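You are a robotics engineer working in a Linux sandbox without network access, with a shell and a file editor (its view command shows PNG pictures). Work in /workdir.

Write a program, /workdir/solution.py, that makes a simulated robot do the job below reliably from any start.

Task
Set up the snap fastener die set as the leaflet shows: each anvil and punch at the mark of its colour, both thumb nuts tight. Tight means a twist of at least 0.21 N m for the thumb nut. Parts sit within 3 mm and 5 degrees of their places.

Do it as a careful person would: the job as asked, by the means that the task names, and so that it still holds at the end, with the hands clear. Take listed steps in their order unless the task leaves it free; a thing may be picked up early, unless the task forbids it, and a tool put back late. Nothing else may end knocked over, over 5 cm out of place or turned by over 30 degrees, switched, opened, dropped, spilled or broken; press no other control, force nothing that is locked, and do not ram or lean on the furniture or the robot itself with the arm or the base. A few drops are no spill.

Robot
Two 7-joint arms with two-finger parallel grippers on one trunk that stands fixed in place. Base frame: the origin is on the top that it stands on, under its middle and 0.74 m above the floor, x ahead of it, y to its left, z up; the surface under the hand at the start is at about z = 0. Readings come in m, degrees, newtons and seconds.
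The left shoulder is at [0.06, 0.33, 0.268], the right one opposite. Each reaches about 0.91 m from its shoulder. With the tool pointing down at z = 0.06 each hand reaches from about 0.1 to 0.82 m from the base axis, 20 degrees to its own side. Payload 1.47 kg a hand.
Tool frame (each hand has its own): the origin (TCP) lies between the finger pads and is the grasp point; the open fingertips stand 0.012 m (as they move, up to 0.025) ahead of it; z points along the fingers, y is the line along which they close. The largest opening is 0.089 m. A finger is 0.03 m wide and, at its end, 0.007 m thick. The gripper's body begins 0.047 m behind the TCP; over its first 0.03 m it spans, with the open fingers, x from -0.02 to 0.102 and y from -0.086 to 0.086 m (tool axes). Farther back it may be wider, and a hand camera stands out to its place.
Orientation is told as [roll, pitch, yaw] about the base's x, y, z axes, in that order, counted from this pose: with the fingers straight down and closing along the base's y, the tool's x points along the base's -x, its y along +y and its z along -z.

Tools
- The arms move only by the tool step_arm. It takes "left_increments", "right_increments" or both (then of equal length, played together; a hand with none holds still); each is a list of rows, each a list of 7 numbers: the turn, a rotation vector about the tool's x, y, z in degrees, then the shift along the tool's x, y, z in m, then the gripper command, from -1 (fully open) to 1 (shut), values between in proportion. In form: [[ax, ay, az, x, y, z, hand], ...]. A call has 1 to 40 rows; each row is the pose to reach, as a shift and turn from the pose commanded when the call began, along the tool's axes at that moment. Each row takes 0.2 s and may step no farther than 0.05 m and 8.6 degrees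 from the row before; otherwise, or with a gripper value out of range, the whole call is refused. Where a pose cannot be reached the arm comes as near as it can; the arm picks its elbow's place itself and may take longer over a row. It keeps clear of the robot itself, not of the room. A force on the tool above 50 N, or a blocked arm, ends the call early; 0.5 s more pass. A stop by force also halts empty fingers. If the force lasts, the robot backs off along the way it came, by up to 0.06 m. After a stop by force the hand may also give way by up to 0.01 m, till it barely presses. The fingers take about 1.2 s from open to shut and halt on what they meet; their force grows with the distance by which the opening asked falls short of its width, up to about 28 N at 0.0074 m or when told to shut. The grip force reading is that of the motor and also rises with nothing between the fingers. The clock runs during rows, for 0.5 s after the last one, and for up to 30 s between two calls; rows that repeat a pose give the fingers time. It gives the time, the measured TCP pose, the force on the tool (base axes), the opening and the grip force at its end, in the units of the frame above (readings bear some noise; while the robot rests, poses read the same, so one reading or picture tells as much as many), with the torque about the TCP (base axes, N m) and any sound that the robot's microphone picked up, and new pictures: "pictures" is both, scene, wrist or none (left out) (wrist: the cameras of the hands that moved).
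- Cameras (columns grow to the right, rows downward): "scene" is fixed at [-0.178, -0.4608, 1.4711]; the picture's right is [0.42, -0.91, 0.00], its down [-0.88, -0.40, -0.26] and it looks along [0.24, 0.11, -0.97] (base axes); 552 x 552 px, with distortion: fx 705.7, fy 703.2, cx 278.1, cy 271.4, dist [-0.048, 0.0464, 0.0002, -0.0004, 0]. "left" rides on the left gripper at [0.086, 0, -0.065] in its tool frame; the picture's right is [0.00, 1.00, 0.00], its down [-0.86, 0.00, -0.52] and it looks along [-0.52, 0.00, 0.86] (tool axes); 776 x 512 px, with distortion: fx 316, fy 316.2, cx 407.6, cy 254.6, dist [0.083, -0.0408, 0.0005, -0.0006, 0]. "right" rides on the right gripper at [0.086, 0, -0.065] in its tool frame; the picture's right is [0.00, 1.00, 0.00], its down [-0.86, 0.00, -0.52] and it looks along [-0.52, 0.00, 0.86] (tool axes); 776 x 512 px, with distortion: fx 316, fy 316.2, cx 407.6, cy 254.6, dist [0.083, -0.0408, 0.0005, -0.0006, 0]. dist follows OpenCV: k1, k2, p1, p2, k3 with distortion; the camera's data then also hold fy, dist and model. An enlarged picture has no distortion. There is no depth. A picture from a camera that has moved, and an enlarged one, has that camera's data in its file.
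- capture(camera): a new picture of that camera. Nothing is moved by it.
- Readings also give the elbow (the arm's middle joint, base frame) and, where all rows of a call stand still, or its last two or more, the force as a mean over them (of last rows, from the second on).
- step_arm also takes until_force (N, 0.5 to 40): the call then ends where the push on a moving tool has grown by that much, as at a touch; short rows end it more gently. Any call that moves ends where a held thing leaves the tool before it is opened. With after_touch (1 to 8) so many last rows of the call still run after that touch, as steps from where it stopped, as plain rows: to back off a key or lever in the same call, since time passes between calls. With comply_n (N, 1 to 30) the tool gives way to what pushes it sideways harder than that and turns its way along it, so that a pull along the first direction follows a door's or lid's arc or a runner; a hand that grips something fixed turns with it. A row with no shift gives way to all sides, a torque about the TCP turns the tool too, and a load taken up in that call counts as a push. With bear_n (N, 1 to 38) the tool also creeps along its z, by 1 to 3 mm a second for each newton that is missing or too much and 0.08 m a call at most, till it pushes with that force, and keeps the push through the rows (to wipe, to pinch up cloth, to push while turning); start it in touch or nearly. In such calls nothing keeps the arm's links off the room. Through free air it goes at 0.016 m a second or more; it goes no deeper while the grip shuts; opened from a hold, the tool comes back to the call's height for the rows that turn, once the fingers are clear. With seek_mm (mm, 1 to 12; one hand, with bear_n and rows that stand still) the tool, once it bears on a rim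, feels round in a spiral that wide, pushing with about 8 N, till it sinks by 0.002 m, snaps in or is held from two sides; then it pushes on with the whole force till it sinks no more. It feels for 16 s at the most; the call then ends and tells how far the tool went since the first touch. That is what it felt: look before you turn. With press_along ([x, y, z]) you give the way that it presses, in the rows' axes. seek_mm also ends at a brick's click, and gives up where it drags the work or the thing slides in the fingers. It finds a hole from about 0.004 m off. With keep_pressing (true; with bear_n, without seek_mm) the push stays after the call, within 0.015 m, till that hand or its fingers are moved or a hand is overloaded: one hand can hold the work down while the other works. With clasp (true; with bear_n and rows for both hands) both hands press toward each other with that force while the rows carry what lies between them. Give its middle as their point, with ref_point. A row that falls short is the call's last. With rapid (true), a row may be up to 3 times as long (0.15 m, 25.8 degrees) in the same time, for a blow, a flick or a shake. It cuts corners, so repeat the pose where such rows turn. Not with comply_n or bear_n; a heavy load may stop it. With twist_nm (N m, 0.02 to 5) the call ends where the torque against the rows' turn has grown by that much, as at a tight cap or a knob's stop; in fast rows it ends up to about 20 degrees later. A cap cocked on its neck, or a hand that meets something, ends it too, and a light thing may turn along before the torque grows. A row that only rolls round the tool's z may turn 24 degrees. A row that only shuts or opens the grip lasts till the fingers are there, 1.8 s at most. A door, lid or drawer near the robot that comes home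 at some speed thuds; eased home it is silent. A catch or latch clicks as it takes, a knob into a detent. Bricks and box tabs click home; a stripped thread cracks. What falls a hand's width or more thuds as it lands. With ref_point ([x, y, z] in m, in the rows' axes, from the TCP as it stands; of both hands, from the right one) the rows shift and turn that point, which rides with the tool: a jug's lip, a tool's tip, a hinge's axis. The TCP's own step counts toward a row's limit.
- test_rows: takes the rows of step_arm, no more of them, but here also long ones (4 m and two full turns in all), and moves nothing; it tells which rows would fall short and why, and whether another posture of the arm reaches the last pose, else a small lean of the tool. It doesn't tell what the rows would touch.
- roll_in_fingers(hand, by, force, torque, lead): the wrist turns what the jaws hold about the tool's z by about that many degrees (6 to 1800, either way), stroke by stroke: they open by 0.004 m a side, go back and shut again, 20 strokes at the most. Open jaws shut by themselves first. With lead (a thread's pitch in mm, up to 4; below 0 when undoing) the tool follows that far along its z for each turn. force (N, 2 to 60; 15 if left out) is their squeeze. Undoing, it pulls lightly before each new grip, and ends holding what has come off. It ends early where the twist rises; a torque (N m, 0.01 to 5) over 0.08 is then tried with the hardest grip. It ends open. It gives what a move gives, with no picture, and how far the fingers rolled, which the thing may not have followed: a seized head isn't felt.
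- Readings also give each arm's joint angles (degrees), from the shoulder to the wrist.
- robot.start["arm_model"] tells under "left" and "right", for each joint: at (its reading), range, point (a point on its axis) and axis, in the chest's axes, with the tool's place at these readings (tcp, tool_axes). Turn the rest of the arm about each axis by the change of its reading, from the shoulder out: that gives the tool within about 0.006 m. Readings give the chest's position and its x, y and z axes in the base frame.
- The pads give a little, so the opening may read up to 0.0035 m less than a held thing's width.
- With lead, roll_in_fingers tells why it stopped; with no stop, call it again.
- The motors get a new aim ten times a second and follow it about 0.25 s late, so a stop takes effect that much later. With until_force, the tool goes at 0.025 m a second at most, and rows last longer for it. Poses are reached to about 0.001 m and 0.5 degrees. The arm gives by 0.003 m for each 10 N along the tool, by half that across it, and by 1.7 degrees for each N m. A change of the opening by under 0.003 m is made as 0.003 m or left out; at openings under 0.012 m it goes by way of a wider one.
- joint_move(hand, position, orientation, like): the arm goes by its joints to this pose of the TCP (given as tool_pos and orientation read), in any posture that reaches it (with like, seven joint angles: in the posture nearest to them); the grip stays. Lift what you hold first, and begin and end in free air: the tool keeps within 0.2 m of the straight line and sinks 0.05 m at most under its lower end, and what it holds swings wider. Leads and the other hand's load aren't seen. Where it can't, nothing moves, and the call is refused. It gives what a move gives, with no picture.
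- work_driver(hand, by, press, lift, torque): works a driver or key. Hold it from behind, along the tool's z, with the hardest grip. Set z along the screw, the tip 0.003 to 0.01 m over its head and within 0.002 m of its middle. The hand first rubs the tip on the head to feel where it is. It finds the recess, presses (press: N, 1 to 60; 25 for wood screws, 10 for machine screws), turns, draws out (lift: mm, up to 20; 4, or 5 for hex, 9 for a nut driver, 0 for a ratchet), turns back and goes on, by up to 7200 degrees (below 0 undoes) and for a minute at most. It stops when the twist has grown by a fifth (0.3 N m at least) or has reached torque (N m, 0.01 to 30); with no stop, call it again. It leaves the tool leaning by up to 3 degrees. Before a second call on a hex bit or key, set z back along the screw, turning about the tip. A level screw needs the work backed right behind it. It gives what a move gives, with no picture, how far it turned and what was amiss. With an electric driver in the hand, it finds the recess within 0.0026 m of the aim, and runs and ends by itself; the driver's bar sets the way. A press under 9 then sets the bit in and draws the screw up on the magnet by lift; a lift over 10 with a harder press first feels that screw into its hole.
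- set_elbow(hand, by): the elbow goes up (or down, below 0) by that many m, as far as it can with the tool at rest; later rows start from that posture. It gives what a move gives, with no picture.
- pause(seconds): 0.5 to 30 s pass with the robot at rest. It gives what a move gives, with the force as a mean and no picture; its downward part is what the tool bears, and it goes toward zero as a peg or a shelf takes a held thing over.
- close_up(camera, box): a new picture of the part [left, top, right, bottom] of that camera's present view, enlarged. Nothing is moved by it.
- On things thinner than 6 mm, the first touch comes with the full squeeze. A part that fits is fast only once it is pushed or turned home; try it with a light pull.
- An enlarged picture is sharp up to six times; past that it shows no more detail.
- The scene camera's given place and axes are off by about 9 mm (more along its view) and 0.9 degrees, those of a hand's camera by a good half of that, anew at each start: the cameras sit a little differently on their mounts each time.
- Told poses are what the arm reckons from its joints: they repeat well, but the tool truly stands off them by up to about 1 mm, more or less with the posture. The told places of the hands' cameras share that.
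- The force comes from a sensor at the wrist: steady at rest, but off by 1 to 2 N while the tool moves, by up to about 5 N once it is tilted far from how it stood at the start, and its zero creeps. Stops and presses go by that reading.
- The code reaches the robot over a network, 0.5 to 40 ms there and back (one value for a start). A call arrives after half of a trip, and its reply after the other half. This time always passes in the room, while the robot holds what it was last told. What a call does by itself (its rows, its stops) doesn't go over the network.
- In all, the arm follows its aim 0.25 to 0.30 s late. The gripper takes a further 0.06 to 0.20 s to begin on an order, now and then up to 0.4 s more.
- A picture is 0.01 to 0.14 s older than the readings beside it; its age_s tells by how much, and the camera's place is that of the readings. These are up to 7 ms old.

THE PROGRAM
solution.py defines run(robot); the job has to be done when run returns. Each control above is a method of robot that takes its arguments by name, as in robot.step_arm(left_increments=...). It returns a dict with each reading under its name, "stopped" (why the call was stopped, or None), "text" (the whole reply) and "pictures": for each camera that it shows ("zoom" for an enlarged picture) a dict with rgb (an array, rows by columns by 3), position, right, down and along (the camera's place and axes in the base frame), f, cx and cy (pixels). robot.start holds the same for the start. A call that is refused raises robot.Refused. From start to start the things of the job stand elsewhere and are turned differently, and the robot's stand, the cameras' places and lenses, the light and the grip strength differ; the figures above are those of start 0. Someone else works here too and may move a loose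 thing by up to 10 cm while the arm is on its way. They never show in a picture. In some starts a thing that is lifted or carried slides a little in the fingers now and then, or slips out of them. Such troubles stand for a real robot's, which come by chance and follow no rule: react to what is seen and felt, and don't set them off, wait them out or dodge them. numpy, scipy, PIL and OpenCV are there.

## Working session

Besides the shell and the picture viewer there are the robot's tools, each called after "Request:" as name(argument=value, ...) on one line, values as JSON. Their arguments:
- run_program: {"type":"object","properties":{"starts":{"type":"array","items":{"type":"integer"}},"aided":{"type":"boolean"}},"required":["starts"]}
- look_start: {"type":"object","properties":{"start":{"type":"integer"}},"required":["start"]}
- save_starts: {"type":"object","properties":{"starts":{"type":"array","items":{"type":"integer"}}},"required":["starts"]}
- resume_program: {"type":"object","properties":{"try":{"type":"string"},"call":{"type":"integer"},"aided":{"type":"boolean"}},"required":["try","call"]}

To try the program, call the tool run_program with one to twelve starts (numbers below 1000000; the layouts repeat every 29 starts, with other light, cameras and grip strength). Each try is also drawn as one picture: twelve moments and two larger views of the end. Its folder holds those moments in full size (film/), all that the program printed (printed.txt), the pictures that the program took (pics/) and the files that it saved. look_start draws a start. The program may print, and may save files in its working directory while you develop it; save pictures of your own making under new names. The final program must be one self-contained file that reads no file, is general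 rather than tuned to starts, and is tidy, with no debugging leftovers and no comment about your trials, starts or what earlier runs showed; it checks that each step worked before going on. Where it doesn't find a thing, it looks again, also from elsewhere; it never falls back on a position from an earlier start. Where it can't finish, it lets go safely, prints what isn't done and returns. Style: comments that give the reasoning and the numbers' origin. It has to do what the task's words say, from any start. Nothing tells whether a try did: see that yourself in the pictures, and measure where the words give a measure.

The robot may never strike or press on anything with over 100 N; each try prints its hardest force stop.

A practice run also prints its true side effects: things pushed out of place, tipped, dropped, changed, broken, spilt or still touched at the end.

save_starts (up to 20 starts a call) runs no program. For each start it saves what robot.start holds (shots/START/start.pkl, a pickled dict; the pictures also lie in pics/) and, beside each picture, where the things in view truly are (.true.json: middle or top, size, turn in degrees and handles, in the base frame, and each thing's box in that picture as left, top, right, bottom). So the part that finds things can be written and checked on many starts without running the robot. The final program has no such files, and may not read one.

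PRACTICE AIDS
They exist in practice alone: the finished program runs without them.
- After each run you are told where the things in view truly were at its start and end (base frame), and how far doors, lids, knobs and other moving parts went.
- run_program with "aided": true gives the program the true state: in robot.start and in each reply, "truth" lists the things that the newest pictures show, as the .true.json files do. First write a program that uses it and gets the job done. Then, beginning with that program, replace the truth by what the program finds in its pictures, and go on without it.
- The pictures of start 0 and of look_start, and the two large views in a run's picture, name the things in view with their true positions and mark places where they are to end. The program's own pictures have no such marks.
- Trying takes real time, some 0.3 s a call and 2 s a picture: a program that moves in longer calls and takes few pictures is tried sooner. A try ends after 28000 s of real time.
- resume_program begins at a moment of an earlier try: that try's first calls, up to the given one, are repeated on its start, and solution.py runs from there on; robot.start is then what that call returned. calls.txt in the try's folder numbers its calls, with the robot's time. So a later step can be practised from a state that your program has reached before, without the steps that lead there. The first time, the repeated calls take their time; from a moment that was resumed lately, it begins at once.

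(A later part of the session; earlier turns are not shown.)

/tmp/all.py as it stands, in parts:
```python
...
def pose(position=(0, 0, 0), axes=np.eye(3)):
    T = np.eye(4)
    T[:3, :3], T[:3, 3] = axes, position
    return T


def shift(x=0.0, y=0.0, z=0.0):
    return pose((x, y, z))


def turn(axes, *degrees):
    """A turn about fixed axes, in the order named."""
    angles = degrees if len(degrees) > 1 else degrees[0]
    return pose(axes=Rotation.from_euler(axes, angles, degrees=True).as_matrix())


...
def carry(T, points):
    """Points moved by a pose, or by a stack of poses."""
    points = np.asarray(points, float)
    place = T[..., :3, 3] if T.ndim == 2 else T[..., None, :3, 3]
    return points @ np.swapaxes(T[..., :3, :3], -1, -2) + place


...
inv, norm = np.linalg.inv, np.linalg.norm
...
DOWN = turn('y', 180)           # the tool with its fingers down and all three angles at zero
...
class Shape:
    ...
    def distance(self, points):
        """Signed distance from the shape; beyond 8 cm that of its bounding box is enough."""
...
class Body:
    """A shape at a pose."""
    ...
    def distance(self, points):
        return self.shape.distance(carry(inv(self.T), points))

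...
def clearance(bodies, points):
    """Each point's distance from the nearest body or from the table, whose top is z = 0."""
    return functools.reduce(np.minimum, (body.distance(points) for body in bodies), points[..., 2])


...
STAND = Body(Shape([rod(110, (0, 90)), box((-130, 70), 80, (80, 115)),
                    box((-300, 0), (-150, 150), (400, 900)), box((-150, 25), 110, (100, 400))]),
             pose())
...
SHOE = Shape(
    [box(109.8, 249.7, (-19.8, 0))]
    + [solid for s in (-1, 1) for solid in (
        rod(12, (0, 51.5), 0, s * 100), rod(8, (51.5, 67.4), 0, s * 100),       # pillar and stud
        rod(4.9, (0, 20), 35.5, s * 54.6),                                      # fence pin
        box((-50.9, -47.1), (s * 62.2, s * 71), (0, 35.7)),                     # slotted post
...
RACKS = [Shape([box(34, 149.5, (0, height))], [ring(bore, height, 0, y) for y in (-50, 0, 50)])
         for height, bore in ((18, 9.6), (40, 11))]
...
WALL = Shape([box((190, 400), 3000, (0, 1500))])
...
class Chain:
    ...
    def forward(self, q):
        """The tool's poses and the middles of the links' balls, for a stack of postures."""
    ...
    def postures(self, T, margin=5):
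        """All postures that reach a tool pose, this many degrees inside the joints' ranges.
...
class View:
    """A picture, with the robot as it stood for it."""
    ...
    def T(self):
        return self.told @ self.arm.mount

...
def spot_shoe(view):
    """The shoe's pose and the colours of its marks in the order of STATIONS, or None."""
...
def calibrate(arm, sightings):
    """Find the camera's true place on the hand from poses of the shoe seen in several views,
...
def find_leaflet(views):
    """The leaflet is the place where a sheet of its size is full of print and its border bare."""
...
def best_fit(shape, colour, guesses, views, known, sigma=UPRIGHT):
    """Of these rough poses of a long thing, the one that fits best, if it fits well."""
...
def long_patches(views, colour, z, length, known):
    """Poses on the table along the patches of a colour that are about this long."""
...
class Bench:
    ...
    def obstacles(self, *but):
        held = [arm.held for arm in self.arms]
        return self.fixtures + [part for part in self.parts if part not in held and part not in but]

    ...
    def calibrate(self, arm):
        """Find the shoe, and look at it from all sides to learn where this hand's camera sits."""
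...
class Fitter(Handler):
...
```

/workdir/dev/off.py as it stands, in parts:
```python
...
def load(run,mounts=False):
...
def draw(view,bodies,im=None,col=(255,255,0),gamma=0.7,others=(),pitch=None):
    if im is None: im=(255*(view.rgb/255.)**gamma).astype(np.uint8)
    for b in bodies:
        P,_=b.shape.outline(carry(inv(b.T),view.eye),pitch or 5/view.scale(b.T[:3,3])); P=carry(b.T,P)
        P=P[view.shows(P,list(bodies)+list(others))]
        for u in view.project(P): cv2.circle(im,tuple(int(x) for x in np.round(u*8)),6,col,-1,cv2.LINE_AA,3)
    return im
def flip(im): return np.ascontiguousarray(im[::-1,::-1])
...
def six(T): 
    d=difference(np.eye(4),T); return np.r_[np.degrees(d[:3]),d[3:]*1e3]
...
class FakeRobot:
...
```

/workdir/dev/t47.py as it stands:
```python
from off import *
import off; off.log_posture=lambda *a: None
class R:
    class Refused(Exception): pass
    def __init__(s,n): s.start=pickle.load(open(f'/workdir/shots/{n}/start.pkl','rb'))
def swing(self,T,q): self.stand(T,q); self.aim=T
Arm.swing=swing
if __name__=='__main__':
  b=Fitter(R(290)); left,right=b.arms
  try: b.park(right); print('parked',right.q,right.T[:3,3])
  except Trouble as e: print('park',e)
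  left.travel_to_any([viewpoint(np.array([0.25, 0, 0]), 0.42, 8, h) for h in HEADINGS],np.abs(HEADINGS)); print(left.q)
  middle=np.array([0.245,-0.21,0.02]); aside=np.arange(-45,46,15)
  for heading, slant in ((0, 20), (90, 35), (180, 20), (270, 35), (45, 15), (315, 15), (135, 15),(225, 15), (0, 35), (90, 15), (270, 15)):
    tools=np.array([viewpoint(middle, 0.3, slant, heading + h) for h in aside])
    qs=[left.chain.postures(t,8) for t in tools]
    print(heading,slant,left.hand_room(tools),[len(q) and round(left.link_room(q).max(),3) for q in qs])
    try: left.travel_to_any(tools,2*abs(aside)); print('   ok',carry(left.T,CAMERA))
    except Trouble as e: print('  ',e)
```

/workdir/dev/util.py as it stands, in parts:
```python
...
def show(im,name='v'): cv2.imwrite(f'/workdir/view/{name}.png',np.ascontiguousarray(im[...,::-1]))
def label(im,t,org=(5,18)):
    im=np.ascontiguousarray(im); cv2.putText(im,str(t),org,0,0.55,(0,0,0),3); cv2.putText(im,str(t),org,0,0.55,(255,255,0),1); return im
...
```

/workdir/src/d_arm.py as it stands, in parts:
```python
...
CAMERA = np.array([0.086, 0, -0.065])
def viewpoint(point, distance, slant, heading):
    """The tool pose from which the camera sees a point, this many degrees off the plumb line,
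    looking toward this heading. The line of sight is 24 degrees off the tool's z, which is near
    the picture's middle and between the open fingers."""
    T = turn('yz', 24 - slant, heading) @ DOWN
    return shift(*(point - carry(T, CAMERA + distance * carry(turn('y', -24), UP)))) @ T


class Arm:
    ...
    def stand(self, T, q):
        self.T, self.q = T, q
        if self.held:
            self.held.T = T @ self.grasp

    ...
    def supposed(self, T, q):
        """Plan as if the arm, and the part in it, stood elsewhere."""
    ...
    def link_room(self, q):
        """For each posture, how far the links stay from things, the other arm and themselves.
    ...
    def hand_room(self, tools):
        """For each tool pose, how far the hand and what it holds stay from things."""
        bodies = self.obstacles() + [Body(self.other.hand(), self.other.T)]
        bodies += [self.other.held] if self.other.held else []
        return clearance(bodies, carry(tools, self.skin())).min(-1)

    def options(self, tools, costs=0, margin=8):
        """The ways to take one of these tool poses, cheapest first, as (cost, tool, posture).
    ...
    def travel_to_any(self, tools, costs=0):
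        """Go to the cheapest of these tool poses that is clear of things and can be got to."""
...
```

```bash
cd /workdir/dev && cat > t50.py <<'E'
from t47 import *
s=pickle.load(open('/workdir/runs/036_start319/ck6.pkl','rb'))
b=Fitter(FakeRobot('036_start319')); left,right=b.arms
for a,d in zip(b.arms,s['arms']): a.stand(d['T'],d['q']); print(a.name,a.q,a.T[:3,3],'elbow',a.chain.forward(a.q)[1][0][a.chain.link==4][0])
print(left.link_room(left.q)*1e3,left.hand_room(left.T[None])*1e3)
middle=np.array([0.245,-0.21,0.02]); aside=np.arange(-45,46,15)
for heading, slant in ((90, 35), (180, 20), (270, 35), (45, 15), (315, 15), (135, 15),(225, 15), (0, 35), (90, 15), (270, 15)):
    tools=np.array([viewpoint(middle, 0.3, slant, heading + h) for h in aside])
    qs=[left.chain.postures(t,8) for t in tools]
    print(heading,slant,left.hand_room(tools),[len(q) and round(float(left.link_room(q).max()),3) for q in qs])
    with left.supposed(left.T,left.q):
        try: left.travel_to_any(tools,2*abs(aside)); print('   ok',carry(left.T,CAMERA))
        except Trouble as e: print('  ',e)
E
python3 t50.py
```

```text
left [  66.8   20.2    5.6   90.7    1.5   71.3 -123.3] [ 0.23 -0.21  0.23] elbow [0.11 0.19 0.52]
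right [-84.2 -14.9  -0.2 115.6   0.   79.4 -24.3] [ 0.1  -0.73  0.33] elbow [ 0.06 -0.31  0.56]
[17.69] [80.27]
90 35 [0.08 0.1  0.12 0.12 0.12 0.12 0.12] [-0.083, -0.036, -0.028, -0.026, 0, 0, 0.019]
   no clear way for the left arm
180 20 [0.13 0.13 0.13 0.13 0.13 0.13 0.12] [0.009, 0.002, 0.005, 0.02, 0.041, 0.042, 0.042]
   no clear way for the left arm
270 35 [0.12 0.12 0.11 0.09 0.08 0.08 0.07] [0.042, 0.042, 0.042, 0.042, 0.04, 0.021, 0.009]
   no clear way for the left arm
45 15 [0.09 0.1  0.13 0.11 0.1  0.1  0.1 ] [-0.005, 0.012, 0.009, 0.009, -0.0, -0.006, 0.01]
   no clear way for the left arm
315 15 [0.11 0.12 0.11 0.1  0.09 0.09 0.09] [0.018, -0.005, 0.008, 0.009, -0.003, -0.002, -0.005]
   no clear way for the left arm
135 15 [0.1  0.11 0.11 0.11 0.11 0.11 0.11] [0.01, -0.006, 0.008, 0.009, -0.003, 0.009, -0.002]
   no clear way for the left arm
225 15 [0.11 0.11 0.11 0.1  0.1  0.1  0.11] [-0.002, 0.017, 0.031, 0.032, 0.014, 0.0, 0.018]
   no clear way for the left arm
0 35 [0.07 0.07 0.08 0.08 0.08 0.08 0.08] [0.009, -0.003, -0.024, -0.03, -0.038, -0.076, -0.083]
   no clear way for the left arm
90 15 [0.11 0.1  0.1  0.1  0.11 0.11 0.11] [0.009, -0.0, -0.006, 0.01, -0.006, 0.008, 0.009]
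   no clear way for the left arm
270 15 [0.1  0.1  0.1  0.11 0.12 0.11 0.1 ] [0.032, 0.014, 0.0, 0.018, -0.005, 0.008, 0.009]
   ok [ 0.19 -0.16  0.31]
```

```bash
cd /workdir/dev && cat > t51.py <<'E'
from t47 import *
s=pickle.load(open('/workdir/runs/036_start319/ck6.pkl','rb'))
b=Fitter(FakeRobot('036_start319')); left,right=b.arms
for a,d in zip(b.arms,s['arms']): a.stand(d['T'],d['q'])
print(left.chain.range)
def parts(self,q):
        tools, balls = self.chain.forward(q)
        link, radii = self.chain.link, self.chain.radii
        moving = link > 1
        room = (clearance(self.obstacles(), balls[:, moving]) - radii[moving]).min(1)
        other_tool, other_balls = self.other.chain.forward(self.other.q)
        gaps = norm(balls[:, :, None] - other_balls[:, None], axis=-1) - radii[:, None] - radii
        other_hand = Body(self.other.hand(), other_tool[0]).distance(balls) - radii
        own = (norm(balls[:, link > 4, None] - balls[:, None, link < 2], axis=-1)
               - radii[link > 4, None] - radii[link < 2])
        near = np.concatenate([balls[:, link < 5], np.broadcast_to(other_balls, balls.shape)], 1)
        kept = np.r_[(radii + 0.01 * (link < 2))[link < 5], radii + 0.03 * (link < 7)]
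        hand = self.hand().distance(carry(inv(tools), near)) - kept
        return np.round(1e3*np.array([room, gaps.min((1, 2)) - 0.02, other_hand.min(1) - 0.01, own.min((1, 2)),hand.min(1),self.hand_room(tools)])).astype(int)
if __name__=='__main__':
  middle=np.array([0.245,-0.21,0.02]); aside=np.arange(-45,46,15)
  for heading, slant in ((180, 20), (270, 35)):
    tools=np.array([viewpoint(middle, 0.3, slant, heading + h) for h in aside])
    for c,T,goal in left.options(tools,2*abs(aside))[:60:12]:
        print(goal); print(parts(left,np.linspace(left.q,goal,25)))
E
python3 t51.py
```

```text
[[-175.  175.]
 [-116.  118.]
 [-175.  175.]
 [  -3.  181.]
 [-175.  175.]
 [   5.  178.]
 [-175.  175.]]
[74.01 19.84 -4.22 91.19 -2.52 67.67 71.  ]
[[ 26  26  26  25  25  24  24  23  23  23  22  22  21  21  21  20  20  19  19  18  18  18  17  17  16]
 [ 62  63  63  63  63  64  64  64  64  64  65  65  65  65  66  66  66  66  67  67  67  67  68  68  68]
 [377 377 377 378 378 378 378 378 378 379 379 379 379 379 380 380 380 380 380 381 381 381 381 381 382]
 [427 427 427 428 428 428 428 428 428 428 428 428 428 428 429 429 429 428 428 428 428 427 427 427 427]
 [ 18  -2   8  -6  -5 -11 -12 -11 -10  -5  -7  -7   1  14  26   3  11  16  17  14   8   4   5  11  20]
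 [ 80  80  81  86 100 115 115 107 102  98  98  99 102 107 115 124 129 130 130 130 131 131 132 132 133]]
[ 17.44  45.42  77.95  88.01 -48.59  83.4   98.  ]
[[ 26  30  31  36  25  32  39  28  34  39  45  51  57  26  33  40  48  55  63  70  78  86  95 103 111]
 [ 62  60  58  57  57  56  52  49  46  44  43  42  41  42  42  44  46  49  54  57  61  66  72  73  75]
 [377 372 367 363 359 356 353 351 349 347 346 345 345 345 345 346 348 350 352 355 359 363 369 375 382]
 [427 425 424 422 420 418 417 415 413 412 410 409 408 406 405 404 403 402 401 400 399 399 398 398 397]
 [ 18   3  -1  -4 -13 -24 -30 -31 -32 -31 -25 -14  -1   4  -6   7   5   0  -5  -3  -4  -8  -6   4  20]
 [ 80  80  83  81  89  84  78  73  69  66  65  65  65  67  67  68  70  74  79  85  92 101 110 121 133]]
[ 18.33  45.43  76.91  87.78 -47.66  79.88  53.  ]
[[ 26  30  31  36  38  32  39  28  33  38  44  50  56  25  32  39  46  53  61  69  76  84  92 101 109]
 [ 62  60  58  57  56  56  52  48  45  43  41  40  39  39  39  41  43  45  49  54  60  64  70  71  72]
 [377 372 367 363 359 356 353 350 348 346 345 344 344 344 344 345 346 348 350 353 357 361 366 372 379]
 [427 426 424 422 420 419 417 416 414 413 411 410 408 407 406 405 404 403 402 401 400 400 399 399 398]
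 [ 18   1  -1   8  -4 -14 -24 -31 -35 -35 -35 -36 -34 -28 -19  -9   3  11  -1   5   0  -6   2   7   9]
 [ 80  80  80  81  81  86  79  74  70  67  65  64  64  65  67  70  74  78  82  88  95 103 112 122 133]]
[ 50.76   2.5   13.14 118.22   8.52  51.34 134.  ]
[[ 26  28  29  30  32  33  35  36  26  28  31  34  37  39  40  25  26  29  30  32  34  35  34  33  32]
 [ 62  67  71  75  79  83  88  92  96 100 104 108 112 116 120 124 128 132 136 140 143 147 151 155 159]
 [377 382 387 393 398 403 408 412 416 421 425 430 434 439 443 448 452 457 461 466 471 475 480 485 489]
 [427 424 420 416 412 408 404 400 396 392 388 383 379 375 370 366 362 357 352 347 342 337 332 327 322]
 [ 18   2  -8   4  -1  -8  -7   4   4  11  28  11  29  39  42  37  34  37  42  42  42  42  42  42  42]
 [ 80  80  80  95 113 108  99  93  92  93  97 106 118 121 121 120 119 118 118 117 117 117 118 115 112]]
[ 82.47  13.15 -24.73 104.53  18.34  62.13  95.  ]
[[ 26  26  25  25  24  24  23  23  23  22  22  22  22  22  22  22  22  22  23  23  23  24  24  25  25]
 [ 62  66  69  72  76  79  83  87  90  94  98 102 106 110 114 119 123 127 132 136 140 145 150 154 159]
 [377 380 384 387 391 395 399 403 407 411 416 419 423 427 431 436 440 444 449 453 458 462 467 472 477]
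 [427 426 425 423 421 419 416 413 410 407 405 402 399 396 393 390 387 384 381 378 375 372 369 366 363]
 [ 18   2 -10   5  -1  -8  -3  -4  10  12  21  -2  19  36  43  43  43  42  42  42  42  42  42  42  42]
 [ 80  80  80  92 109 120 112 106 103 104 107 112 116 115 115 114 114 114 114 114 114 114 114 117 119]]
[ -14.06   28.22   96.62  121.12  -38.86   57.33 -139.  ]
[[ 26  32  35  41  26  32  38  44  50  57  28  35  42  49  56  63  71  75  73  70  67  64  61  58  54]
 [ 62  66  71  75  79  78  78  79  79  80  81  82  83  85  86  87  87  87  88  88  89  88  88  89  90]
 [377 378 380 382 384 387 389 392 395 398 401 405 409 413 417 422 426 432 437 443 448 452 457 461 466]
 [427 421 414 408 401 394 387 380 373 366 359 352 346 339 332 325 318 312 305 299 293 286 280 274 269]
 [ 18  -6   1  -1  -5   0   5  10  14  18  21  24  26  27  29  29  29  28  27  25  23  22  22  21  21]
 [ 80  81  85  84  80  80  77  72  68  65  64  63  63  64  66  69  72  76  80  80  80  80  80  80  80]]
[  -9.9    43.15   99.33  119.44  -53.08   67.52 -130.  ]
[[ 26  32  36  27  36  31  38  46  53  61  33  42  51  60  70  73  72  71  70  70  69  69  68  68  66]
 [ 62  65  68  69  66  64  63  63  63  63  64  64  65  66  68  69  71  73  73  73  76  79  83  86  90]
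 [377 375 374 374 374 374 375 377 379 381 383 386 390 394 398 403 408 414 421 428 436 445 453 459 466]
 [427 421 414 407 401 394 387 380 373 367 360 353 346 339 333 326 320 313 307 301 295 289 283 278 273]
 [ 18  -5   1  -5  -7  -3   0   2   5   7  10  11  13  13  13  13  12  11  12  13  14  16  18  20  21]
 [ 80  84  82  79  65  53  42  33  26  21  17  14  14  15  17  22  27  35  43  54  65  77  80  80  80]]
[  -7.12   18.49   89.97  119.12  -30.84   55.48 -127.  ]
[[ 26  31  31  36  26  29  34  39  43  48  53  25  31  36  41  46  51  54  50  46  43  38  34  47  40]
 [ 62  66  69  72  75  78  80  81  80  79  78  77  76  75  73  71  70  68  66  64  63  62  61  60  60]
 [377 379 381 384 386 388 391 393 396 399 402 405 408 411 414 418 421 425 429 432 435 438 441 445 448]
 [427 421 415 409 403 397 390 384 378 371 365 358 352 346 339 333 327 321 314 308 302 297 291 285 279]
 [ 18  -8  -4   1  -2  -9  -5  -1   2   5   8  10  12  14  15  16  17  17  17  17  16  15  13  11   9]
 [ 80  80  84  83  81  80  82  81  82  80  80  80  82  81  82  80  81  80  80  80  80  80  80  76  72]]
```

```bash
cd /workdir && cat src/e_view.py src/g_find.py
```

```text
# ---------------------------------------------------------------------------------------------
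# Seeing: a picture from a hand camera, and the fit of a shape's edges to pictures.
# ---------------------------------------------------------------------------------------------

# Hue from, hue to (degrees) and least saturation, once the table's colour is taken for white.
COLOURS = {'red': (-20, 9, 0.33), 'orange': (12, 29, 0.55), 'wood': (24, 38, 0.22),
           'yellow': (36, 58, 0.42), 'green': (120, 170, 0.3), 'blue': (215, 245, 0.38)}


class View:
    """A picture, with the robot as it stood for it."""

    def __init__(self, picture, arm):
        self.arm, self.rgb = arm, picture['rgb']
        axes = np.c_[picture['right'], picture['down'], picture['along']]
        self.told = pose(picture['position'], Rotation.from_matrix(axes).as_matrix())
        self.focus = np.array([picture['f'], picture.get('fy', picture['f'])])
        self.centre = np.array([picture['cx'], picture['cy']])
        self.lens = np.array(picture.get('dist', np.zeros(5)), float)
        self.size = np.array(self.rgb.shape[1::-1])
        self.tool = arm.T
        # Pads that press on a part look sunk into it, and hide that much more of its outline.
        self.hands = [Body(a.hand(camera=a is not arm, wider=-4 * MM if a.held else 0), a.T)
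                      for a in (arm, arm.other)]
        self.links = [Balls(a.chain.forward(a.q)[1][0], a.chain.radii) for a in (arm, arm.other)]

    @property
    def T(self):
        return self.told @ self.arm.mount

    @property
    def eye(self):
        return self.T[:3, 3]

    def project(self, points):
        """Pixels of points. What lies outside the lens's field lands far off the picture."""
        local = carry(inv(self.T), points)
        xy = local[..., :2] / np.maximum(local[..., 2:], 1e-4)
        x, y, r2 = xy[..., 0], xy[..., 1], np.minimum(np.sum(xy * xy, -1), 2.5)
        k1, k2, p1, p2, k3 = self.lens
        gain = 1 + r2 * (k1 + r2 * (k2 + r2 * k3))
        bent = np.stack([x * (gain + 2 * p1 * y + 2 * p2 * x) + p2 * r2,
                         y * (gain + 2 * p2 * x + 2 * p1 * y) + p1 * r2], -1)
        return np.clip(np.where(r2[..., None] < 2.5, bent, xy) * self.focus + self.centre, -1e4, 1e4)

    def rays(self, pixels):
        xy = (np.reshape(pixels, (-1, 1, 2)) - self.centre) / self.focus
        xy = cv2.undistortPoints(xy, np.eye(3), self.lens)[:, 0]
        return unit(np.c_[xy, np.ones(len(xy))] @ self.T[:3, :3].T)

    def at_height(self, pixels, z):
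        """Where the rays of these pixels meet a level plane."""
        rays = self.rays(pixels)
        return self.eye + rays * ((z - self.eye[2]) / np.minimum(rays[:, 2:], -0.05))

    def scale(self, point):
        """Pixels to the metre at a point."""
        return self.focus[0] / max(carry(inv(self.T), point)[2], 0.02)

    def shows(self, points, bodies=(), border=3):
        pixels = self.project(points)
        shown = np.all((pixels > border) & (pixels < self.size - 1 - border), -1)
        for body in [*self.hands, *self.links, *bodies]:
            shown[shown] = ~body.hides(points[shown], self.eye)
        return shown

    def tone(self):
        """The picture on a scale of ratios, so that an edge counts alike in light and shade."""
        return cv2.GaussianBlur(np.log(self.rgb.astype(np.float32) + 25), (0, 0), 1.0)

    def masks(self):
        """Where the picture has each colour."""
        balanced = cv2.GaussianBlur(self.rgb.astype(np.float32), (0, 0), 0.7) / self.arm.white
        hue, saturation, value = cv2.split(cv2.cvtColor(balanced, cv2.COLOR_RGB2HSV))
        lit = value > 0.12
        masks = {name: ((hue - low) % 360 < high - low) & (saturation > least) & lit
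                 for name, (low, high, least) in COLOURS.items()}
        masks['wood'] &= ~masks['orange'] & ~masks['yellow']
        # Glare burns the flat top of a brass nut out to white.
        _, patches = cv2.connectedComponents(np.uint8(self.rgb[..., :2].min(2) > 240))
        rim = cv2.dilate(np.uint8(masks['yellow']), np.ones((5, 5))) > 0
        masks['yellow'] |= np.isin(patches, patches[rim]) & (patches > 0)
        masks['white'] = (value > 0.42) & (saturation < 0.25)

        def shade(width):
            """Brightness against what is left when dark spots under this width are wiped out."""
            size = int(width * self.focus[0] / max(self.eye[2], 0.1)) | 1
            return value / (cv2.morphologyEx(value, cv2.MORPH_CLOSE, np.ones((size, size))) + 1e-3)

        # In glare a black part is as light as a shadow, but a shadow keeps the table's warm tint.
        cool = balanced[..., 2] > 1.05 * balanced[..., 0]
        masks['black'] = (shade(0.06) < np.where(cool, 0.58, 0.3)) & ((saturation < 0.38) | ~lit)
        masks['hole'] = shade(0.02) < 0.75
        return {name: mask.astype(np.uint8) for name, mask in masks.items()}

    def blobs(self, colour, z):
        """The patches of a colour, each as its pixels laid on the level plane at height z, and
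        with its area as seen face on."""
        _, labels, stats, _ = cv2.connectedComponentsWithStats(self.masks[colour])
        for label, (left, top, width, height, count) in enumerate(stats):
            if label and count > 4:
                inside = np.argwhere(labels[top:top + height, left:left + width] == label)
                points = self.at_height(inside[::1 + count // 400, ::-1] + (left, top), z)
                way = carry(inv(self.T), points.mean(0))
                yield points, count * (way[2] / self.focus[0]) ** 2 * way[2] / norm(way)

    def has(self, colour, points):
        """Whether the picture has this colour at each point."""
        return sample(self.masks[colour], np.round(self.project(points))[:, None])[:, 0] > 0


def sample(image, pixels):
    grid = pixels.reshape(len(pixels), -1, 2).astype(np.float32)
    values = cv2.remap(image, grid, None, cv2.INTER_LINEAR, borderMode=cv2.BORDER_REPLICATE)
    return values.reshape(pixels.shape[:-1] + image.shape[2:])


def edges_near(view, body, others, reach):
    """The body's visible edge points, their normals in the picture, and for each the offsets
    (m) and strengths (0 to 1) of the four clearest edges within reach along that normal."""
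    scale = view.scale(body.T[:3, 3])
    local, ways = body.shape.outline(carry(inv(body.T), view.eye), max(7 / scale, 1.2 * MM))
    points, ways = carry(body.T, local), ways @ body.T[:3, :3].T
    shown = view.shows(points, [body, *others]) & (points[:, 2] > -2 * MM)
    points, pixels = points[shown], view.project(points[shown])
    if len(points) < 6:
        return None
    tangents = unit(view.project(points + 0.1 * MM * ways[shown]) - pixels)
    normals = tangents[:, ::-1] * (1, -1)
    half = int(max(reach * scale, 2)) + 3
    steps = np.arange(-half, half + 1)
    lines = pixels[:, None] + steps[:, None] * normals[:, None]
    profile = np.mean([sample(view.tone, lines + t * tangents[:, None]) for t in (-3, -1, 1, 3)], 0)
    slope = norm(profile[:, 2:] - profile[:, :-2], axis=-1) / 2
    before, here, after = slope[:, :-2], slope[:, 1:-1], slope[:, 2:]
    # Grain alone gives slopes of up to 0.012 a pixel; a plain edge has 0.05 and more.
    strength = np.clip((here - 0.012) / 0.04, 0, 1) * (here > before) * (here >= after)
    offsets = steps[2:-2] + (after - before) / np.maximum(4 * here - 2 * before - 2 * after, 1e-6)
    best = np.argsort(-strength - here * (strength > 0), 1)[:, :4]
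    return (points, pixels, normals, np.take_along_axis(offsets, best, 1) / scale,
            np.take_along_axis(strength, best, 1))


def fit_edges(body, views, others, sigma, frame=None, reaches=(3 * MM, 1.2 * MM, 0.6 * MM)):
    """Move the body till its edges lie on the pictures' edges.

    sigma tells how far it may turn (degrees) and shift (mm) along the axes of frame. Each edge
    point is drawn to the picture's edges near it, by a pull that narrows step by step, so that
    shadows and neighbours lose their say. Returns the pose and the share of the edge points
    that found an edge."""
    frame = pose(body.T[:3, 3]) if frame is None else frame
    sigma = np.r_[np.radians(sigma[:3]), np.array(sigma[3:]) * MM] + 1e-9
    start, v, share = inv(frame) @ body.T, np.zeros(6), 0.0
    for reach in reaches:
        now, rows = frame @ nudge(v) @ start, []
        probes = [frame @ nudge(v + 1e-5 * d) @ start @ inv(now) for d in np.eye(6)]
        for view in views:
            found = edges_near(view, Body(body.shape, now), others, reach)
            if found:
                points, pixels, normals, offsets, strengths = found
                moves = view.project(carry(np.array(probes), points)) - pixels
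                scale = view.scale(now[:3, 3])
                rows.append((np.sum(moves * normals, -1).T / 1e-5 / scale, offsets, strengths,
                             np.full(len(points), max(0.8 / scale, 0.15 * MM))))
        if not rows:
            return now, 0.0
        J, offsets, strengths, grain = (np.concatenate(column) for column in zip(*rows))
        step = np.zeros(6)
        for width in np.geomspace(0.6 * reach, 0.2 * reach, 8):
            width = np.maximum(width, grain)
            miss = offsets - (J @ step)[:, None]
            pull = strengths * np.exp(-0.5 * (miss / width[:, None]) ** 2)
            # Neighbouring points err together, so five of them count as one.
            pull = pull / (pull.sum(1, keepdims=True) + 0.1) / (5 * width[:, None] ** 2)
            H = J.T @ (J * pull.sum(1, keepdims=True)) + np.diag(sigma ** -2)
            step = np.linalg.solve(H, J.T @ np.sum(pull * offsets, 1) - v / sigma ** 2)
        v += step
        near = np.abs(offsets - (J @ step)[:, None]) < 2 * grain[:, None]
        share = np.minimum(2.5 * strengths * near, 1).max(1).mean()
    return frame @ nudge(v) @ start, share


# ---------------------------------------------------------------------------------------------
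# Finding things in pictures.
# ---------------------------------------------------------------------------------------------

COARSE = np.array([10, 5, 2.5, 1.2]) * MM       # reaches for a fit that starts from a rough guess
# How freely a fit may turn (degrees) and shift (mm) a long thing: across it, along it and upward.
UPRIGHT, TUMBLED = (0, 0, 4, 8, 8, 0.2), (8, 8, 4, 8, 8, 6)


def in_area(points):
    """Whether points lie on the table in front of the robot, within the arms' reach."""
    return (np.abs(points[..., 0] - 0.31) < 0.4) & (np.abs(points[..., 1]) < 0.85)


def find_leaflet(views):
    """The leaflet is the place where a sheet of its size is full of print and its border bare."""
    sheet = carry(LEAFLET_LEAN, [(0, y, z) for y in np.linspace(-0.19, 0.19, 11)
                                 for z in np.linspace(0.025, 0.2, 6)])
    border = [(-0.015, y, 0) for y in np.linspace(-0.2, 0.2, 9)]
    border += [(0.5 * z, y, z) for y in (-0.23, 0.23) for z in (0.02, 0.05, 0.08, 0.11)]
    places = np.array([(x, y, 0) for x in np.arange(0.35, 0.7, 0.015) for y in np.arange(-0.5, 0.5, 0.02)])
    points = places[:, None] + np.r_[sheet, border]
    printed, shown = np.zeros((2,) + points.shape[:2])
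    for view in views:
        spread = cv2.morphologyEx(view.tone.mean(2), cv2.MORPH_GRADIENT, np.ones((3, 3)))
        pixels = view.project(points)
        seen = view.shows(points.reshape(-1, 3)).reshape(points.shape[:2])
        printed += seen * sample(cv2.blur(np.float32(spread > 0.08), (13, 13)), pixels)
        shown += seen
    share = printed / (shown + 0.5)
    score = share[:, :len(sheet)].mean(1) - share[:, len(sheet):].mean(1)
    # That place is good to 4 cm. The sheet's edges and the printed frames of its rows settle it.
    paper = Shape([box(0, 420, (0, 305))], [box(0, 402, (9, 99)), box(0, 402, (188, 275))])
    feet = [shift(*places[np.argmax(score)] + (x, y, 0)) @ turn('z', yaw) for yaw in (-2, 2)
            for x in np.arange(-0.01, 0.05, 0.01) for y in np.arange(-0.03, 0.04, 0.015)]
    T, _ = max((fit_edges(Body(paper, foot @ LEAFLET_LEAN), views, [], (0, 0, 2, 8, 8, 0), foot, COARSE)
                for foot in feet), key=lambda fit: fit[1])
    return Body(LEAFLET, T) if score.max() > 0.15 else None


def colour_share(body, colour, views, known):
    """The share of the body's visible surface that has the colour it should. On an anvil or a
    punch only the head is coloured, and the steel shank counts as much as the head."""
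    local = body.shape.skin[::1 + len(body.shape.skin) // 300]
    steel = (local[:, 2] < body.shape.mid[0, 2] - body.shape.half[0, 2] - MM) & (colour in DIE_COLOURS)
    points = carry(body.T, local)
    shown = np.array([view.shows(points, [body, *known]) for view in views])
    right = np.array([view.has(colour, points) != steel for view in views])
    return right[shown & ~steel].sum() / ((shown & ~steel).sum() + 1) * (
        right[shown & steel].sum() + 2) / ((shown & steel).sum() + 2)


def restless(body, known):
    """How much it counts against a pose that it reaches into the table or rests on nothing."""
    points = carry(body.T, body.shape.skin)
    off = max(-points[:, 2].min(), clearance(known, points).min())
    return np.clip(0.06 * (off / MM - 1.5), 0, 0.3)


def best_fit(shape, colour, guesses, views, known, sigma=UPRIGHT):
    """Of these rough poses of a long thing, the one that fits best, if it fits well."""
    def rated(T, reaches):
        points = carry(T, shape.skin[::20]) + MM * UP
        best = sorted(views, key=lambda view: -view.shows(points, known).sum() * view.scale(T[:3, 3]))[:3]
        T, share = fit_edges(Body(shape, T), best, known, sigma, level(points.mean(0), T[:3, 1]), reaches)
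        if clearance(known, carry(T, shape.skin[::5])).min() < -6.5 * MM:
            return 0, T
        share *= min(0.3 + colour_share(Body(shape, T), colour, best, known), 1)
        return share - restless(Body(shape, T), known) * (sigma is TUMBLED), T

    tried = []
    for T in guesses:
        if in_area(T[:3, 3]) and not any(
                norm(T[:3, 3] - other[:3, 3]) < 5 * MM and abs(T[:3, 1] @ other[:3, 1]) > 0.996
                and T[:3, 2] @ other[:3, 2] > 0.98 for other in tried):
            tried.append(T)
    fits = sorted((rated(T, COARSE) for T in tried), key=lambda fit: -fit[0])[:3]
    # A fit can catch on a shadow or a neighbour, so the best ones start again from all round.
    fits += [rated(T @ shift(x, y), COARSE[1:]) for _, T in fits
             for x in (-0.015, -0.006, 0, 0.006, 0.015) for y in (-0.008, 0, 0.008)]
    score, T = max(fits, key=lambda fit: fit[0], default=(0, None))
    log('   best fit', colour, round(float(score), 2), len(tried), T is not None and six(T))  # DEV
    return T if score > 0.55 else None


def long_patches(views, colour, z, length, known):
    """Poses on the table along the patches of a colour that are about this long."""
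    for view in views:
        for points, _ in view.blobs(colour, z):
            middle, size, degrees = cv2.minAreaRect(np.float32(points[:, :2]))
            if 0.6 < max(size) / length < 1.5 and view.shows(points, known).mean() > 0.7:
                yield shift(*middle) @ turn('z', degrees + 90 * (size[0] > size[1]))


def hole_pairs(views, z, spacing, known):
    """Poses on the table midway between two holes that lie this far apart at height z."""
    for view in views:
        holes = np.reshape([points.mean(0) for points, area in view.blobs('hole', z)
                            if 12 < area / MM ** 2 < 220 and np.ptp(points, axis=0).max() < 0.02], (-1, 3))
        holes = holes[in_area(holes)]
        for a, b in itertools.combinations(holes[view.shows(holes, known)], 2):
            if abs(norm(a - b) - spacing) < 3 * MM:
                yield level((a + b) / 2 * (1, 1, 0), b - a)


def tumbled_bars(kind, views, known):
    """Poses of a bar, rolled onto any of its sides, along the straight edges of about its length
    that belong to no known thing."""
    length, corners = 2 * kind.shape.high[1], kind.shape.skin[kind.shape.skin[:, 1] == kind.shape.high[1]]
    rolls = {FENCE: (0, 90), PLATE: (0, 170, 190), GUARD: (0, 35, 65, 90, 115, 145)}[kind]
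    for view in views:
        grey = cv2.normalize(view.tone.mean(2), None, 0, 255, cv2.NORM_MINMAX, cv2.CV_8U)
        segments = cv2.createLineSegmentDetector().detect(grey)[0]
        for a, b in view.at_height(segments, 0.01).reshape(-1, 2, 3):
            line = np.linspace(a, b, 7)
            if not (0.5 < norm(b - a) / length < 1.2 and in_area(line).all()
                    and view.shows(line, known).mean() > 0.7 and np.median(clearance(known, line)) > 4 * MM):
                continue
            spare = max(length - norm(b - a), 0) / 2
            for roll, y in itertools.product(rolls, (-spare, spare) if spare > 6 * MM else [0]):
                section = carry(turn('y', roll), corners)
                for x in (section[:, 0].min(), section[:, 0].max()):
                    yield (level((a + b) / 2 * (1, 1, 0), b - a) @ shift(-x, y, -section[:, 2].min())
                           @ turn('y', roll))


def round_places(views, colour, known):
    """Where a small thing of this colour may be that is none of the known ones, likeliest first.
    The rays through its patches meet there, in the open and not on some surface."""
    rays = [np.reshape([unit(points.mean(0) - view.eye) for points, area in view.blobs(colour, 0.012)
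                        if (200 if colour == 'black' else 60) < area / MM ** 2 < 1800], (-1, 3))
            for view in views]
    heights = np.arange(-0.006, 0.13, 0.002)[:, None]
    rated = []
    for view, ray in ((view, ray) for view, some in zip(views, rays) for ray in some if ray[2] < -0.3):
        points = view.eye + ray * (heights - view.eye[2]) / ray[2]
        if not in_area(points[0]):
            continue
        score = -np.abs(heights[:, 0] - 0.012)          # with no other view, it lies on the table
        for other, some in zip(views, rays):
            if norm(other.eye - view.eye) > 0.05:
                miss = norm(np.cross((points - other.eye)[:, None], some), axis=-1).min(1, initial=1)
                score += np.exp(-0.5 * (miss / (4 * MM)) ** 2)
                score -= 0.5 * (other.shows(points, known) & ~other.has(colour, points))
        best = [np.argmax(score)]
        if score.max() > -0.6 and view.shows(points[best], known) and clearance(known, points[best]) > 4 * MM:
            rated.append((score.max(), points[best[0]]))
    places = []
    for _, point in sorted(rated, key=lambda item: -item[0]):
        if all(norm(point - place) > 0.018 for place in places):
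            places.append(point)
    return places


def axes_all_round():
    """Directions about 20 degrees apart, straight up and down among them."""
    return [carry(turn('yz', tilt, heading), UP) for tilt in np.linspace(0, 180, 11)
            for heading in np.linspace(0, 360, int(1 + 17.5 * np.sin(np.radians(tilt))), endpoint=False)]


def refit(part, views, known, sigma=(5, 5, 5, 3, 3, 3), frame=None):
    """Fit a part that is about where it was last seen. Returns its score, from 0 to 1."""
    frame = pose(part.middle) if frame is None else frame
    part.T, share = fit_edges(part, views, known, sigma, frame, np.array([4, 2, 1, 0.6]) * MM)
    return share * min(0.4 + colour_share(part, part.colour, views, known), 1)


def straighten(part):
    """Give a round part the frame whose x is level. One that is within a fit's error of
    upright is upright."""
    if part.kind.is_round:
        if part.kind.flip is not None and part.T[2, 2] < 0:
            part.T = part.T @ part.kind.flip
        axis = part.T[:3, 2] if abs(part.T[2, 2]) < 0.998 else UP * np.sign(part.T[2, 2])
        part.T = along(axis, part.middle) @ shift(*-part.kind.middle)
    return part


def identify(kinds, colour, middles, views, known):
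    """The round part, in whatever attitude, whose coloured body is about at one of these
    places; or None."""
    rated = []
    for middle in middles:
        rough = []
        for kind, axis in itertools.product(kinds, axes_all_round()):
            part = Part(kind, colour, along(axis, middle) @ shift(*-kind.middle))
            if (kind.flip is None or axis[2] > -0.01) and part.points[:, 2].min() > -0.012:
                part.T, share = fit_edges(part, views, known, (8, 8, 0, 2.5, 2.5, 2.5),
                                          along(axis, middle), (4 * MM,))
                rough.append((share, part))
        rough.sort(key=lambda item: -item[0])
        rated += [(refit(part, views, known) - restless(part, known), part) for _, part in rough[:12]]
        rated.sort(key=lambda item: -item[0])
        if rated and rated[0][0] > 0.66:
            break
    log('   identify', colour, [(p.kind.name, round(float(s), 2), round(float(angle(p.T[:3, 2], UP)))) for s, p in rated[:6]])  # DEV
    return straighten(rated[0][1]) if rated and rated[0][0] > 0.5 else None
```

```bash
cd /workdir && ls runs/034_start301/pics | grep png | head -50 | tr '\n' ' '; cat runs/034_start301/pics/$(ls runs/034_start301/pics | grep json | sed -n 4p); echo; cat runs/034_start301/pics/$(ls runs/034_start301/pics | grep json | sed -n 5p)
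```

```text
000_left.png 000_right.png 000_scene.png 006_left.png 009_zoom.png 011_zoom.png 014_zoom.png 016_zoom.png 018_left.png 021_left.png 023_left.png 028_right.png 031_zoom.png 034_zoom.png 036_zoom.png 039_zoom.png 044_right.png 046_right.png 048_right.png 050_right.png 057_zoom.png 060_zoom.png 064_zoom.png 067_zoom.png 073_zoom.png 076_zoom.png 079_zoom.png 081_zoom.png 084_zoom.png 086_zoom.png 089_zoom.png 091_zoom.png 094_zoom.png 096_zoom.png 098_zoom.png 101_zoom.png 103_zoom.png 105_zoom.png 108_zoom.png 110_zoom.png 112_zoom.png 115_zoom.png 117_zoom.png 119_zoom.png 122_zoom.png 125_zoom.png 133_zoom.png 135_zoom.png 138_zoom.png 140_zoom.png {"position": [0.1926, -0.0007, 0.4169], "right": [-0.0021, 1.0, 0.0023], "down": [0.9665, 0.0014, 0.2568], "along": [0.2567, 0.0028, -0.9665], "f": 316.0, "cx": 407.6, "cy": 254.6, "fy": 316.2, "dist": [0.083, -0.0408, 0.0005, -0.0006, 0], "model": "radial", "age_s": 0.096}
{"position": [0.1902, 0.1374, 0.2996], "right": [-0.0033, 1.0, 0.0003], "down": [0.891, 0.0028, 0.4539], "along": [0.4539, 0.0019, -0.891], "f": 545.5, "cx": 390.1, "cy": 336.0, "age_s": 0.064}
```

```bash
cd /workdir/dev && cat > replay.py <<'E'
"""Rebuild Views from the pictures of a run without log (hand open, other arm parked)."""
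from off import *
import off
off.keep=lambda *a,**k: None
def pictures(run):
    out=[]
    for f in sorted(glob.glob(f'/workdir/runs/{run}/pics/*.png'),key=lambda f:int(os.path.basename(f).split('_')[0])):
        if os.path.basename(f).startswith('000'): continue
        p=json.load(open(f[:-3]+'json')); p['rgb']=np.ascontiguousarray(cv2.imread(f)[...,::-1]); p['name']=os.path.basename(f)[:-4]; out.append(p)
    return out
class R:
    class Refused(Exception): pass
    def __init__(s,n): s.start=pickle.load(open(f'/workdir/shots/{n}/start.pkl','rb'))
def cam(p): return pose(p['position'],Rotation.from_matrix(np.c_[p['right'],p['down'],p['along']]).as_matrix())
def setup(n):
    b=Fitter(R(n))
    for a in b.arms: a.CAM=inv(a.T)@cam(a.robot.start['pictures'][a.name])
    return b
def put(arm,T):
    q=arm.chain.postures(T,0)
    if len(q):
        el=arm.chain.forward(q)[1][:,arm.chain.link==4][:,0,2]; arm.stand(T,q[np.argmax(el)])
    else: arm.stand(T,arm.q)
def view(b,hand,p):
    arm=b.arms[hand=='right']; o=arm.other
    put(o,shift(0.1,0.73*o.side,0.33)@turn('z',-120*o.side)@DOWN); o.parked=o.T,o.q
    put(arm,cam(p)@inv(arm.CAM))
    if arm.white is None: arm.white=np.median(p['rgb'].reshape(-1,3),0).astype(np.float32)
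    v=View(p,arm); v.name=p['name']; return v
def survey(run,n):
    b=setup(n); P=pictures(run); wholes=[]; hand='left'; sights={'left':[],'right':[]}
    for k,p in enumerate(P):
        kind=p['name'].split('_')[1]
        if kind!='zoom': hand=kind; wholes.append(view(b,hand,p)); continue
        arm=b.arms[hand=='right']
        if arm.shoe is not None: break
        v=view(b,hand,p); f=spot_shoe(v)
        if f: sights[hand].append((v,inv(v.T)@f[0])); b.marks=f[1]
        if P[k+1]['name'].split('_')[1]!='zoom':
            shoe,mis=calibrate(arm,sights[hand]); print(hand,shoe[:3,3],mis*1e3); arm.shoe=shoe; b.shoe=b.shoe or Body(SHOE,shoe)
    return b,wholes,P[k:]
if __name__=='__main__':
    b,views,rest=survey(sys.argv[1],int(sys.argv[1].split('start')[1]))
    leaflet=find_leaflet(views); print('leaflet',six(leaflet.T))
    b.fixtures=[STAND,b.shoe,leaflet,Body(WALL,shift(leaflet.T[0,3]))]
    for shape in RACKS[::-1]:
        guesses = long_patches(views, 'wood', 0.85 * shape.high[2], 0.15, [leaflet])
        T = best_fit(shape, 'wood', guesses, views, b.fixtures)
        b.fixtures += [] if T is None else [Body(shape, T)]
    show([flip(draw(v,b.fixtures[1:3]+b.fixtures[4:])) for v in views[2:4]])
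E
python3 replay.py 034_start301; grep -n "def show" -A12 util.py
```

```text
left [0.29 0.14 0.02] [0.13 0.08 0.22 0.24]
right [0.29 0.14 0.02] [0.16 0.16 0.34 0.34]
leaflet [ -0.37  28.     1.48 515.41 184.49   0.  ]
   best fit wood 0.83 15 [  0.    -0.   179.68 334.31 409.46  -0.1 ]
   best fit wood 0.83 10 [ -0.    -0.   179.92 254.37 410.07  -0.03]
31:def show(im,name='v'): cv2.imwrite(f'/workdir/view/{name}.png',np.ascontiguousarray(im[...,::-1]))
32-def label(im,t,org=(5,18)):
33-    im=np.ascontiguousarray(im); cv2.putText(im,str(t),org,0,0.55,(0,0,0),3); cv2.putText(im,str(t),org,0,0.55,(255,255,0),1); return im
34-def plane(p,O,U,V,ur,vr,res=0.00025,step=10):
35-    """rectify on plane O+u*U+v*V; u to the right, v upward; ranges in mm"""
36-    us=np.arange(ur[0]/1e3,ur[1]/1e3,res); vs=np.arange(vr[1]/1e3,vr[0]/1e3,-res)
37-    X=np.array(O)+us[None,:,None]*np.array(U)+vs[:,None,None]*np.array(V)
38-    uv=np.nan_to_num(proj(p,X),nan=-100).astype(np.float32)
39-    im=cv2.remap(p['rgb'],uv[...,0],uv[...,1],cv2.INTER_LINEAR)
40-    im=(255*(im/255.)**0.6).astype(np.uint8); ov=im.copy()
41-    for u in range(-(-ur[0]//step)*step,ur[1],step):
42-        x=int(round((u-ur[0])/1e3/res)); cv2.line(ov,(x,0),(x,im.shape[0]),(255,0,0) if u==0 else (0,255,255),1)
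43-    for v in range(-(-vr[0]//step)*step,vr[1],step):Traceback (most recent call last):
  File "/workdir/dev/replay.py", line 50, in <module>
    show([flip(draw(v,b.fixtures[1:3]+b.fixtures[4:])) for v in views[2:4]])
    ~~~~^^^^^^^^^^^^^^^^^^^^^^^^^^^^^^^^^^^^^^^^^^^^^^^^^^^^^^^^^^^^^^^^^^^^
  File "/workdir/dev/util.py", line 31, in show
    def show(im,name='v'): cv2.imwrite(f'/workdir/view/{name}.png',np.ascontiguousarray(im[...,::-1]))
                                                                                        ~~^^^^^^^^^^
TypeError: list indices must be integers or slices, not tuple
```

```bash
cd /workdir/dev && sed -i '$d' replay.py && cat > t52.py <<'E'
from replay import *
b,views,rest=survey('034_start301',301)
leaflet=find_leaflet(views)
b.fixtures=[STAND,b.shoe,leaflet,Body(WALL,shift(leaflet.T[0,3]))]
for shape in RACKS[::-1]:
    T = best_fit(shape, 'wood', long_patches(views, 'wood', 0.85 * shape.high[2], 0.15, [leaflet]), views, b.fixtures)
    b.fixtures += [] if T is None else [Body(shape, T)]
for p in rest:
    c=cam(p); ray=c[:3,:3]@np.r_[(np.array([388,256])-(p['cx'],p['cy']))/p['f'],1]; print(p['name'],c[:3,3],c[:3,3]+ray*(0.02-c[2,3])/ray[2])
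print(b.marks)
ims=[label(cv2.resize(flip(gam(p['rgb'])),(258,170)),p['name']) for p in rest]
ims+= [ims[0]*0]*(-len(ims)%7)
show(np.vstack([np.hstack(ims[i:i+7]) for i in range(0,len(ims),7)]))
E
python3 t52.py | tail -72
```

```text
right [0.29 0.14 0.02] [0.16 0.16 0.34 0.34]
   best fit wood 0.83 15 [  0.    -0.   179.68 334.31 409.46  -0.1 ]
   best fit wood 0.83 10 [ -0.    -0.   179.92 254.37 410.07  -0.03]
057_zoom [0.56 0.44 0.29] [0.41 0.49 0.02]
060_zoom [0.35 0.55 0.32] [0.43 0.49 0.02]
064_zoom [ 0.42 -0.4   0.24] [ 0.45 -0.18  0.02]
067_zoom [ 0.51 -0.07  0.32] [ 0.47 -0.16  0.02]
073_zoom [0.56 0.25 0.26] [0.43 0.26 0.02]
076_zoom [0.33 0.22 0.29] [0.42 0.25 0.02]
079_zoom [0.4  0.29 0.3 ] [0.32 0.43 0.02]
081_zoom [0.44 0.5  0.3 ] [0.31 0.4  0.02]
084_zoom [0.42 0.33 0.21] [0.22 0.33 0.02]
086_zoom [0.28 0.04 0.22] [0.23 0.33 0.02]
089_zoom [0.4  0.13 0.26] [0.37 0.26 0.02]
091_zoom [0.4  0.4  0.26] [0.37 0.27 0.02]
094_zoom [0.44 0.25 0.21] [0.26 0.18 0.02]
096_zoom [0.3  0.   0.21] [0.27 0.2  0.02]
098_zoom [0.37 0.05 0.26] [0.27 0.15 0.02]
101_zoom [ 0.17 -0.03  0.22] [0.27 0.14 0.02]
103_zoom [0.26 0.   0.21] [0.41 0.12 0.02]
105_zoom [0.44 0.05 0.27] [0.4  0.13 0.02]
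108_zoom [0.37 0.01 0.25] [0.27 0.1  0.02]
110_zoom [0.41 0.22 0.21] [0.26 0.09 0.02]
112_zoom [0.38 0.03 0.21] [0.18 0.04 0.02]
115_zoom [ 0.1  -0.05  0.25] [0.2  0.03 0.02]
117_zoom [ 0.22 -0.    0.2 ] [ 0.4  -0.    0.02]
119_zoom [ 0.41 -0.08  0.26] [ 0.4  -0.    0.02]
122_zoom [0.28 0.   0.19] [ 0.12 -0.06  0.02]
125_zoom [ 0.09 -0.07  0.27] [ 0.11 -0.06  0.02]
133_zoom [ 0.39 -0.16  0.2 ] [ 0.12 -0.17  0.02]
135_zoom [ 0.21 -0.    0.19] [ 0.12 -0.16  0.02]
138_zoom [ 0.27 -0.04  0.19] [ 0.31 -0.22  0.02]
140_zoom [ 0.48 -0.16  0.19] [ 0.31 -0.23  0.02]
142_zoom [ 0.4  -0.14  0.19] [ 0.38 -0.31  0.02]
144_zoom [ 0.5  -0.36  0.23] [ 0.37 -0.32  0.02]
148_zoom [0.25 0.64 0.2 ] [0.28 0.45 0.02]
150_zoom [0.27 0.44 0.28] [0.29 0.46 0.02]
153_zoom [0.4  0.34 0.3 ] [0.32 0.48 0.02]
155_zoom [0.44 0.55 0.3 ] [0.31 0.45 0.02]
160_zoom [0.38 0.46 0.16] [0.29 0.46 0.02]
169_zoom [0.36 0.03 0.15] [0.27 0.13 0.02]
173_zoom [0.36 0.03 0.13] [0.3  0.09 0.02]
179_zoom [0.36 0.03 0.17] [0.3  0.1  0.02]
186_zoom [0.36 0.36 0.11] [0.24 0.33 0.02]
194_zoom [0.39 0.19 0.11] [0.21 0.09 0.02]
197_zoom [0.39 0.19 0.09] [0.3  0.14 0.02]
204_zoom [0.41 0.21 0.12] [0.29 0.14 0.02]
206_zoom [ 0.25 -0.    0.22] [0.29 0.2  0.02]
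208_zoom [0.21 0.22 0.28] [0.29 0.18 0.02]
211_zoom [0.2  0.19 0.28] [0.29 0.19 0.02]
213_zoom [0.25 0.   0.21] [0.29 0.2  0.02]
215_zoom [0.44 0.13 0.2 ] [0.27 0.2  0.02]
218_zoom [0.25 0.19 0.27] [0.27 0.19 0.02]
220_zoom [0.24 0.01 0.19] [0.27 0.19 0.02]
222_zoom [0.45 0.2  0.19] [0.27 0.2  0.02]
225_zoom [0.41 0.08 0.19] [0.27 0.2  0.02]
227_zoom [0.41 0.31 0.19] [0.27 0.2  0.02]
229_zoom [0.41 0.23 0.26] [0.28 0.19 0.02]
231_zoom [0.25 0.   0.21] [0.29 0.2  0.02]
234_zoom [0.25 0.   0.22] [0.29 0.2  0.02]
236_zoom [0.29 0.21 0.29] [0.28 0.19 0.02]
238_zoom [0.45 0.19 0.2 ] [0.27 0.2  0.02]
240_zoom [0.25 0.19 0.27] [0.27 0.19 0.02]
243_zoom [0.36 0.04 0.2 ] [0.27 0.19 0.02]
245_zoom [0.44 0.26 0.19] [0.27 0.2  0.02]
247_zoom [0.44 0.26 0.19] [0.27 0.2  0.02]
249_zoom [0.36 0.04 0.19] [0.27 0.19 0.02]
252_zoom [0.19 0.02 0.22] [0.29 0.2  0.02]
254_zoom [0.39 0.28 0.26] [0.28 0.19 0.02]
256_zoom [0.39 0.24 0.24] [0.27 0.2  0.02]
258_zoom [0.36 0.04 0.19] [0.27 0.19 0.02]
['green', 'blue', 'red']
```

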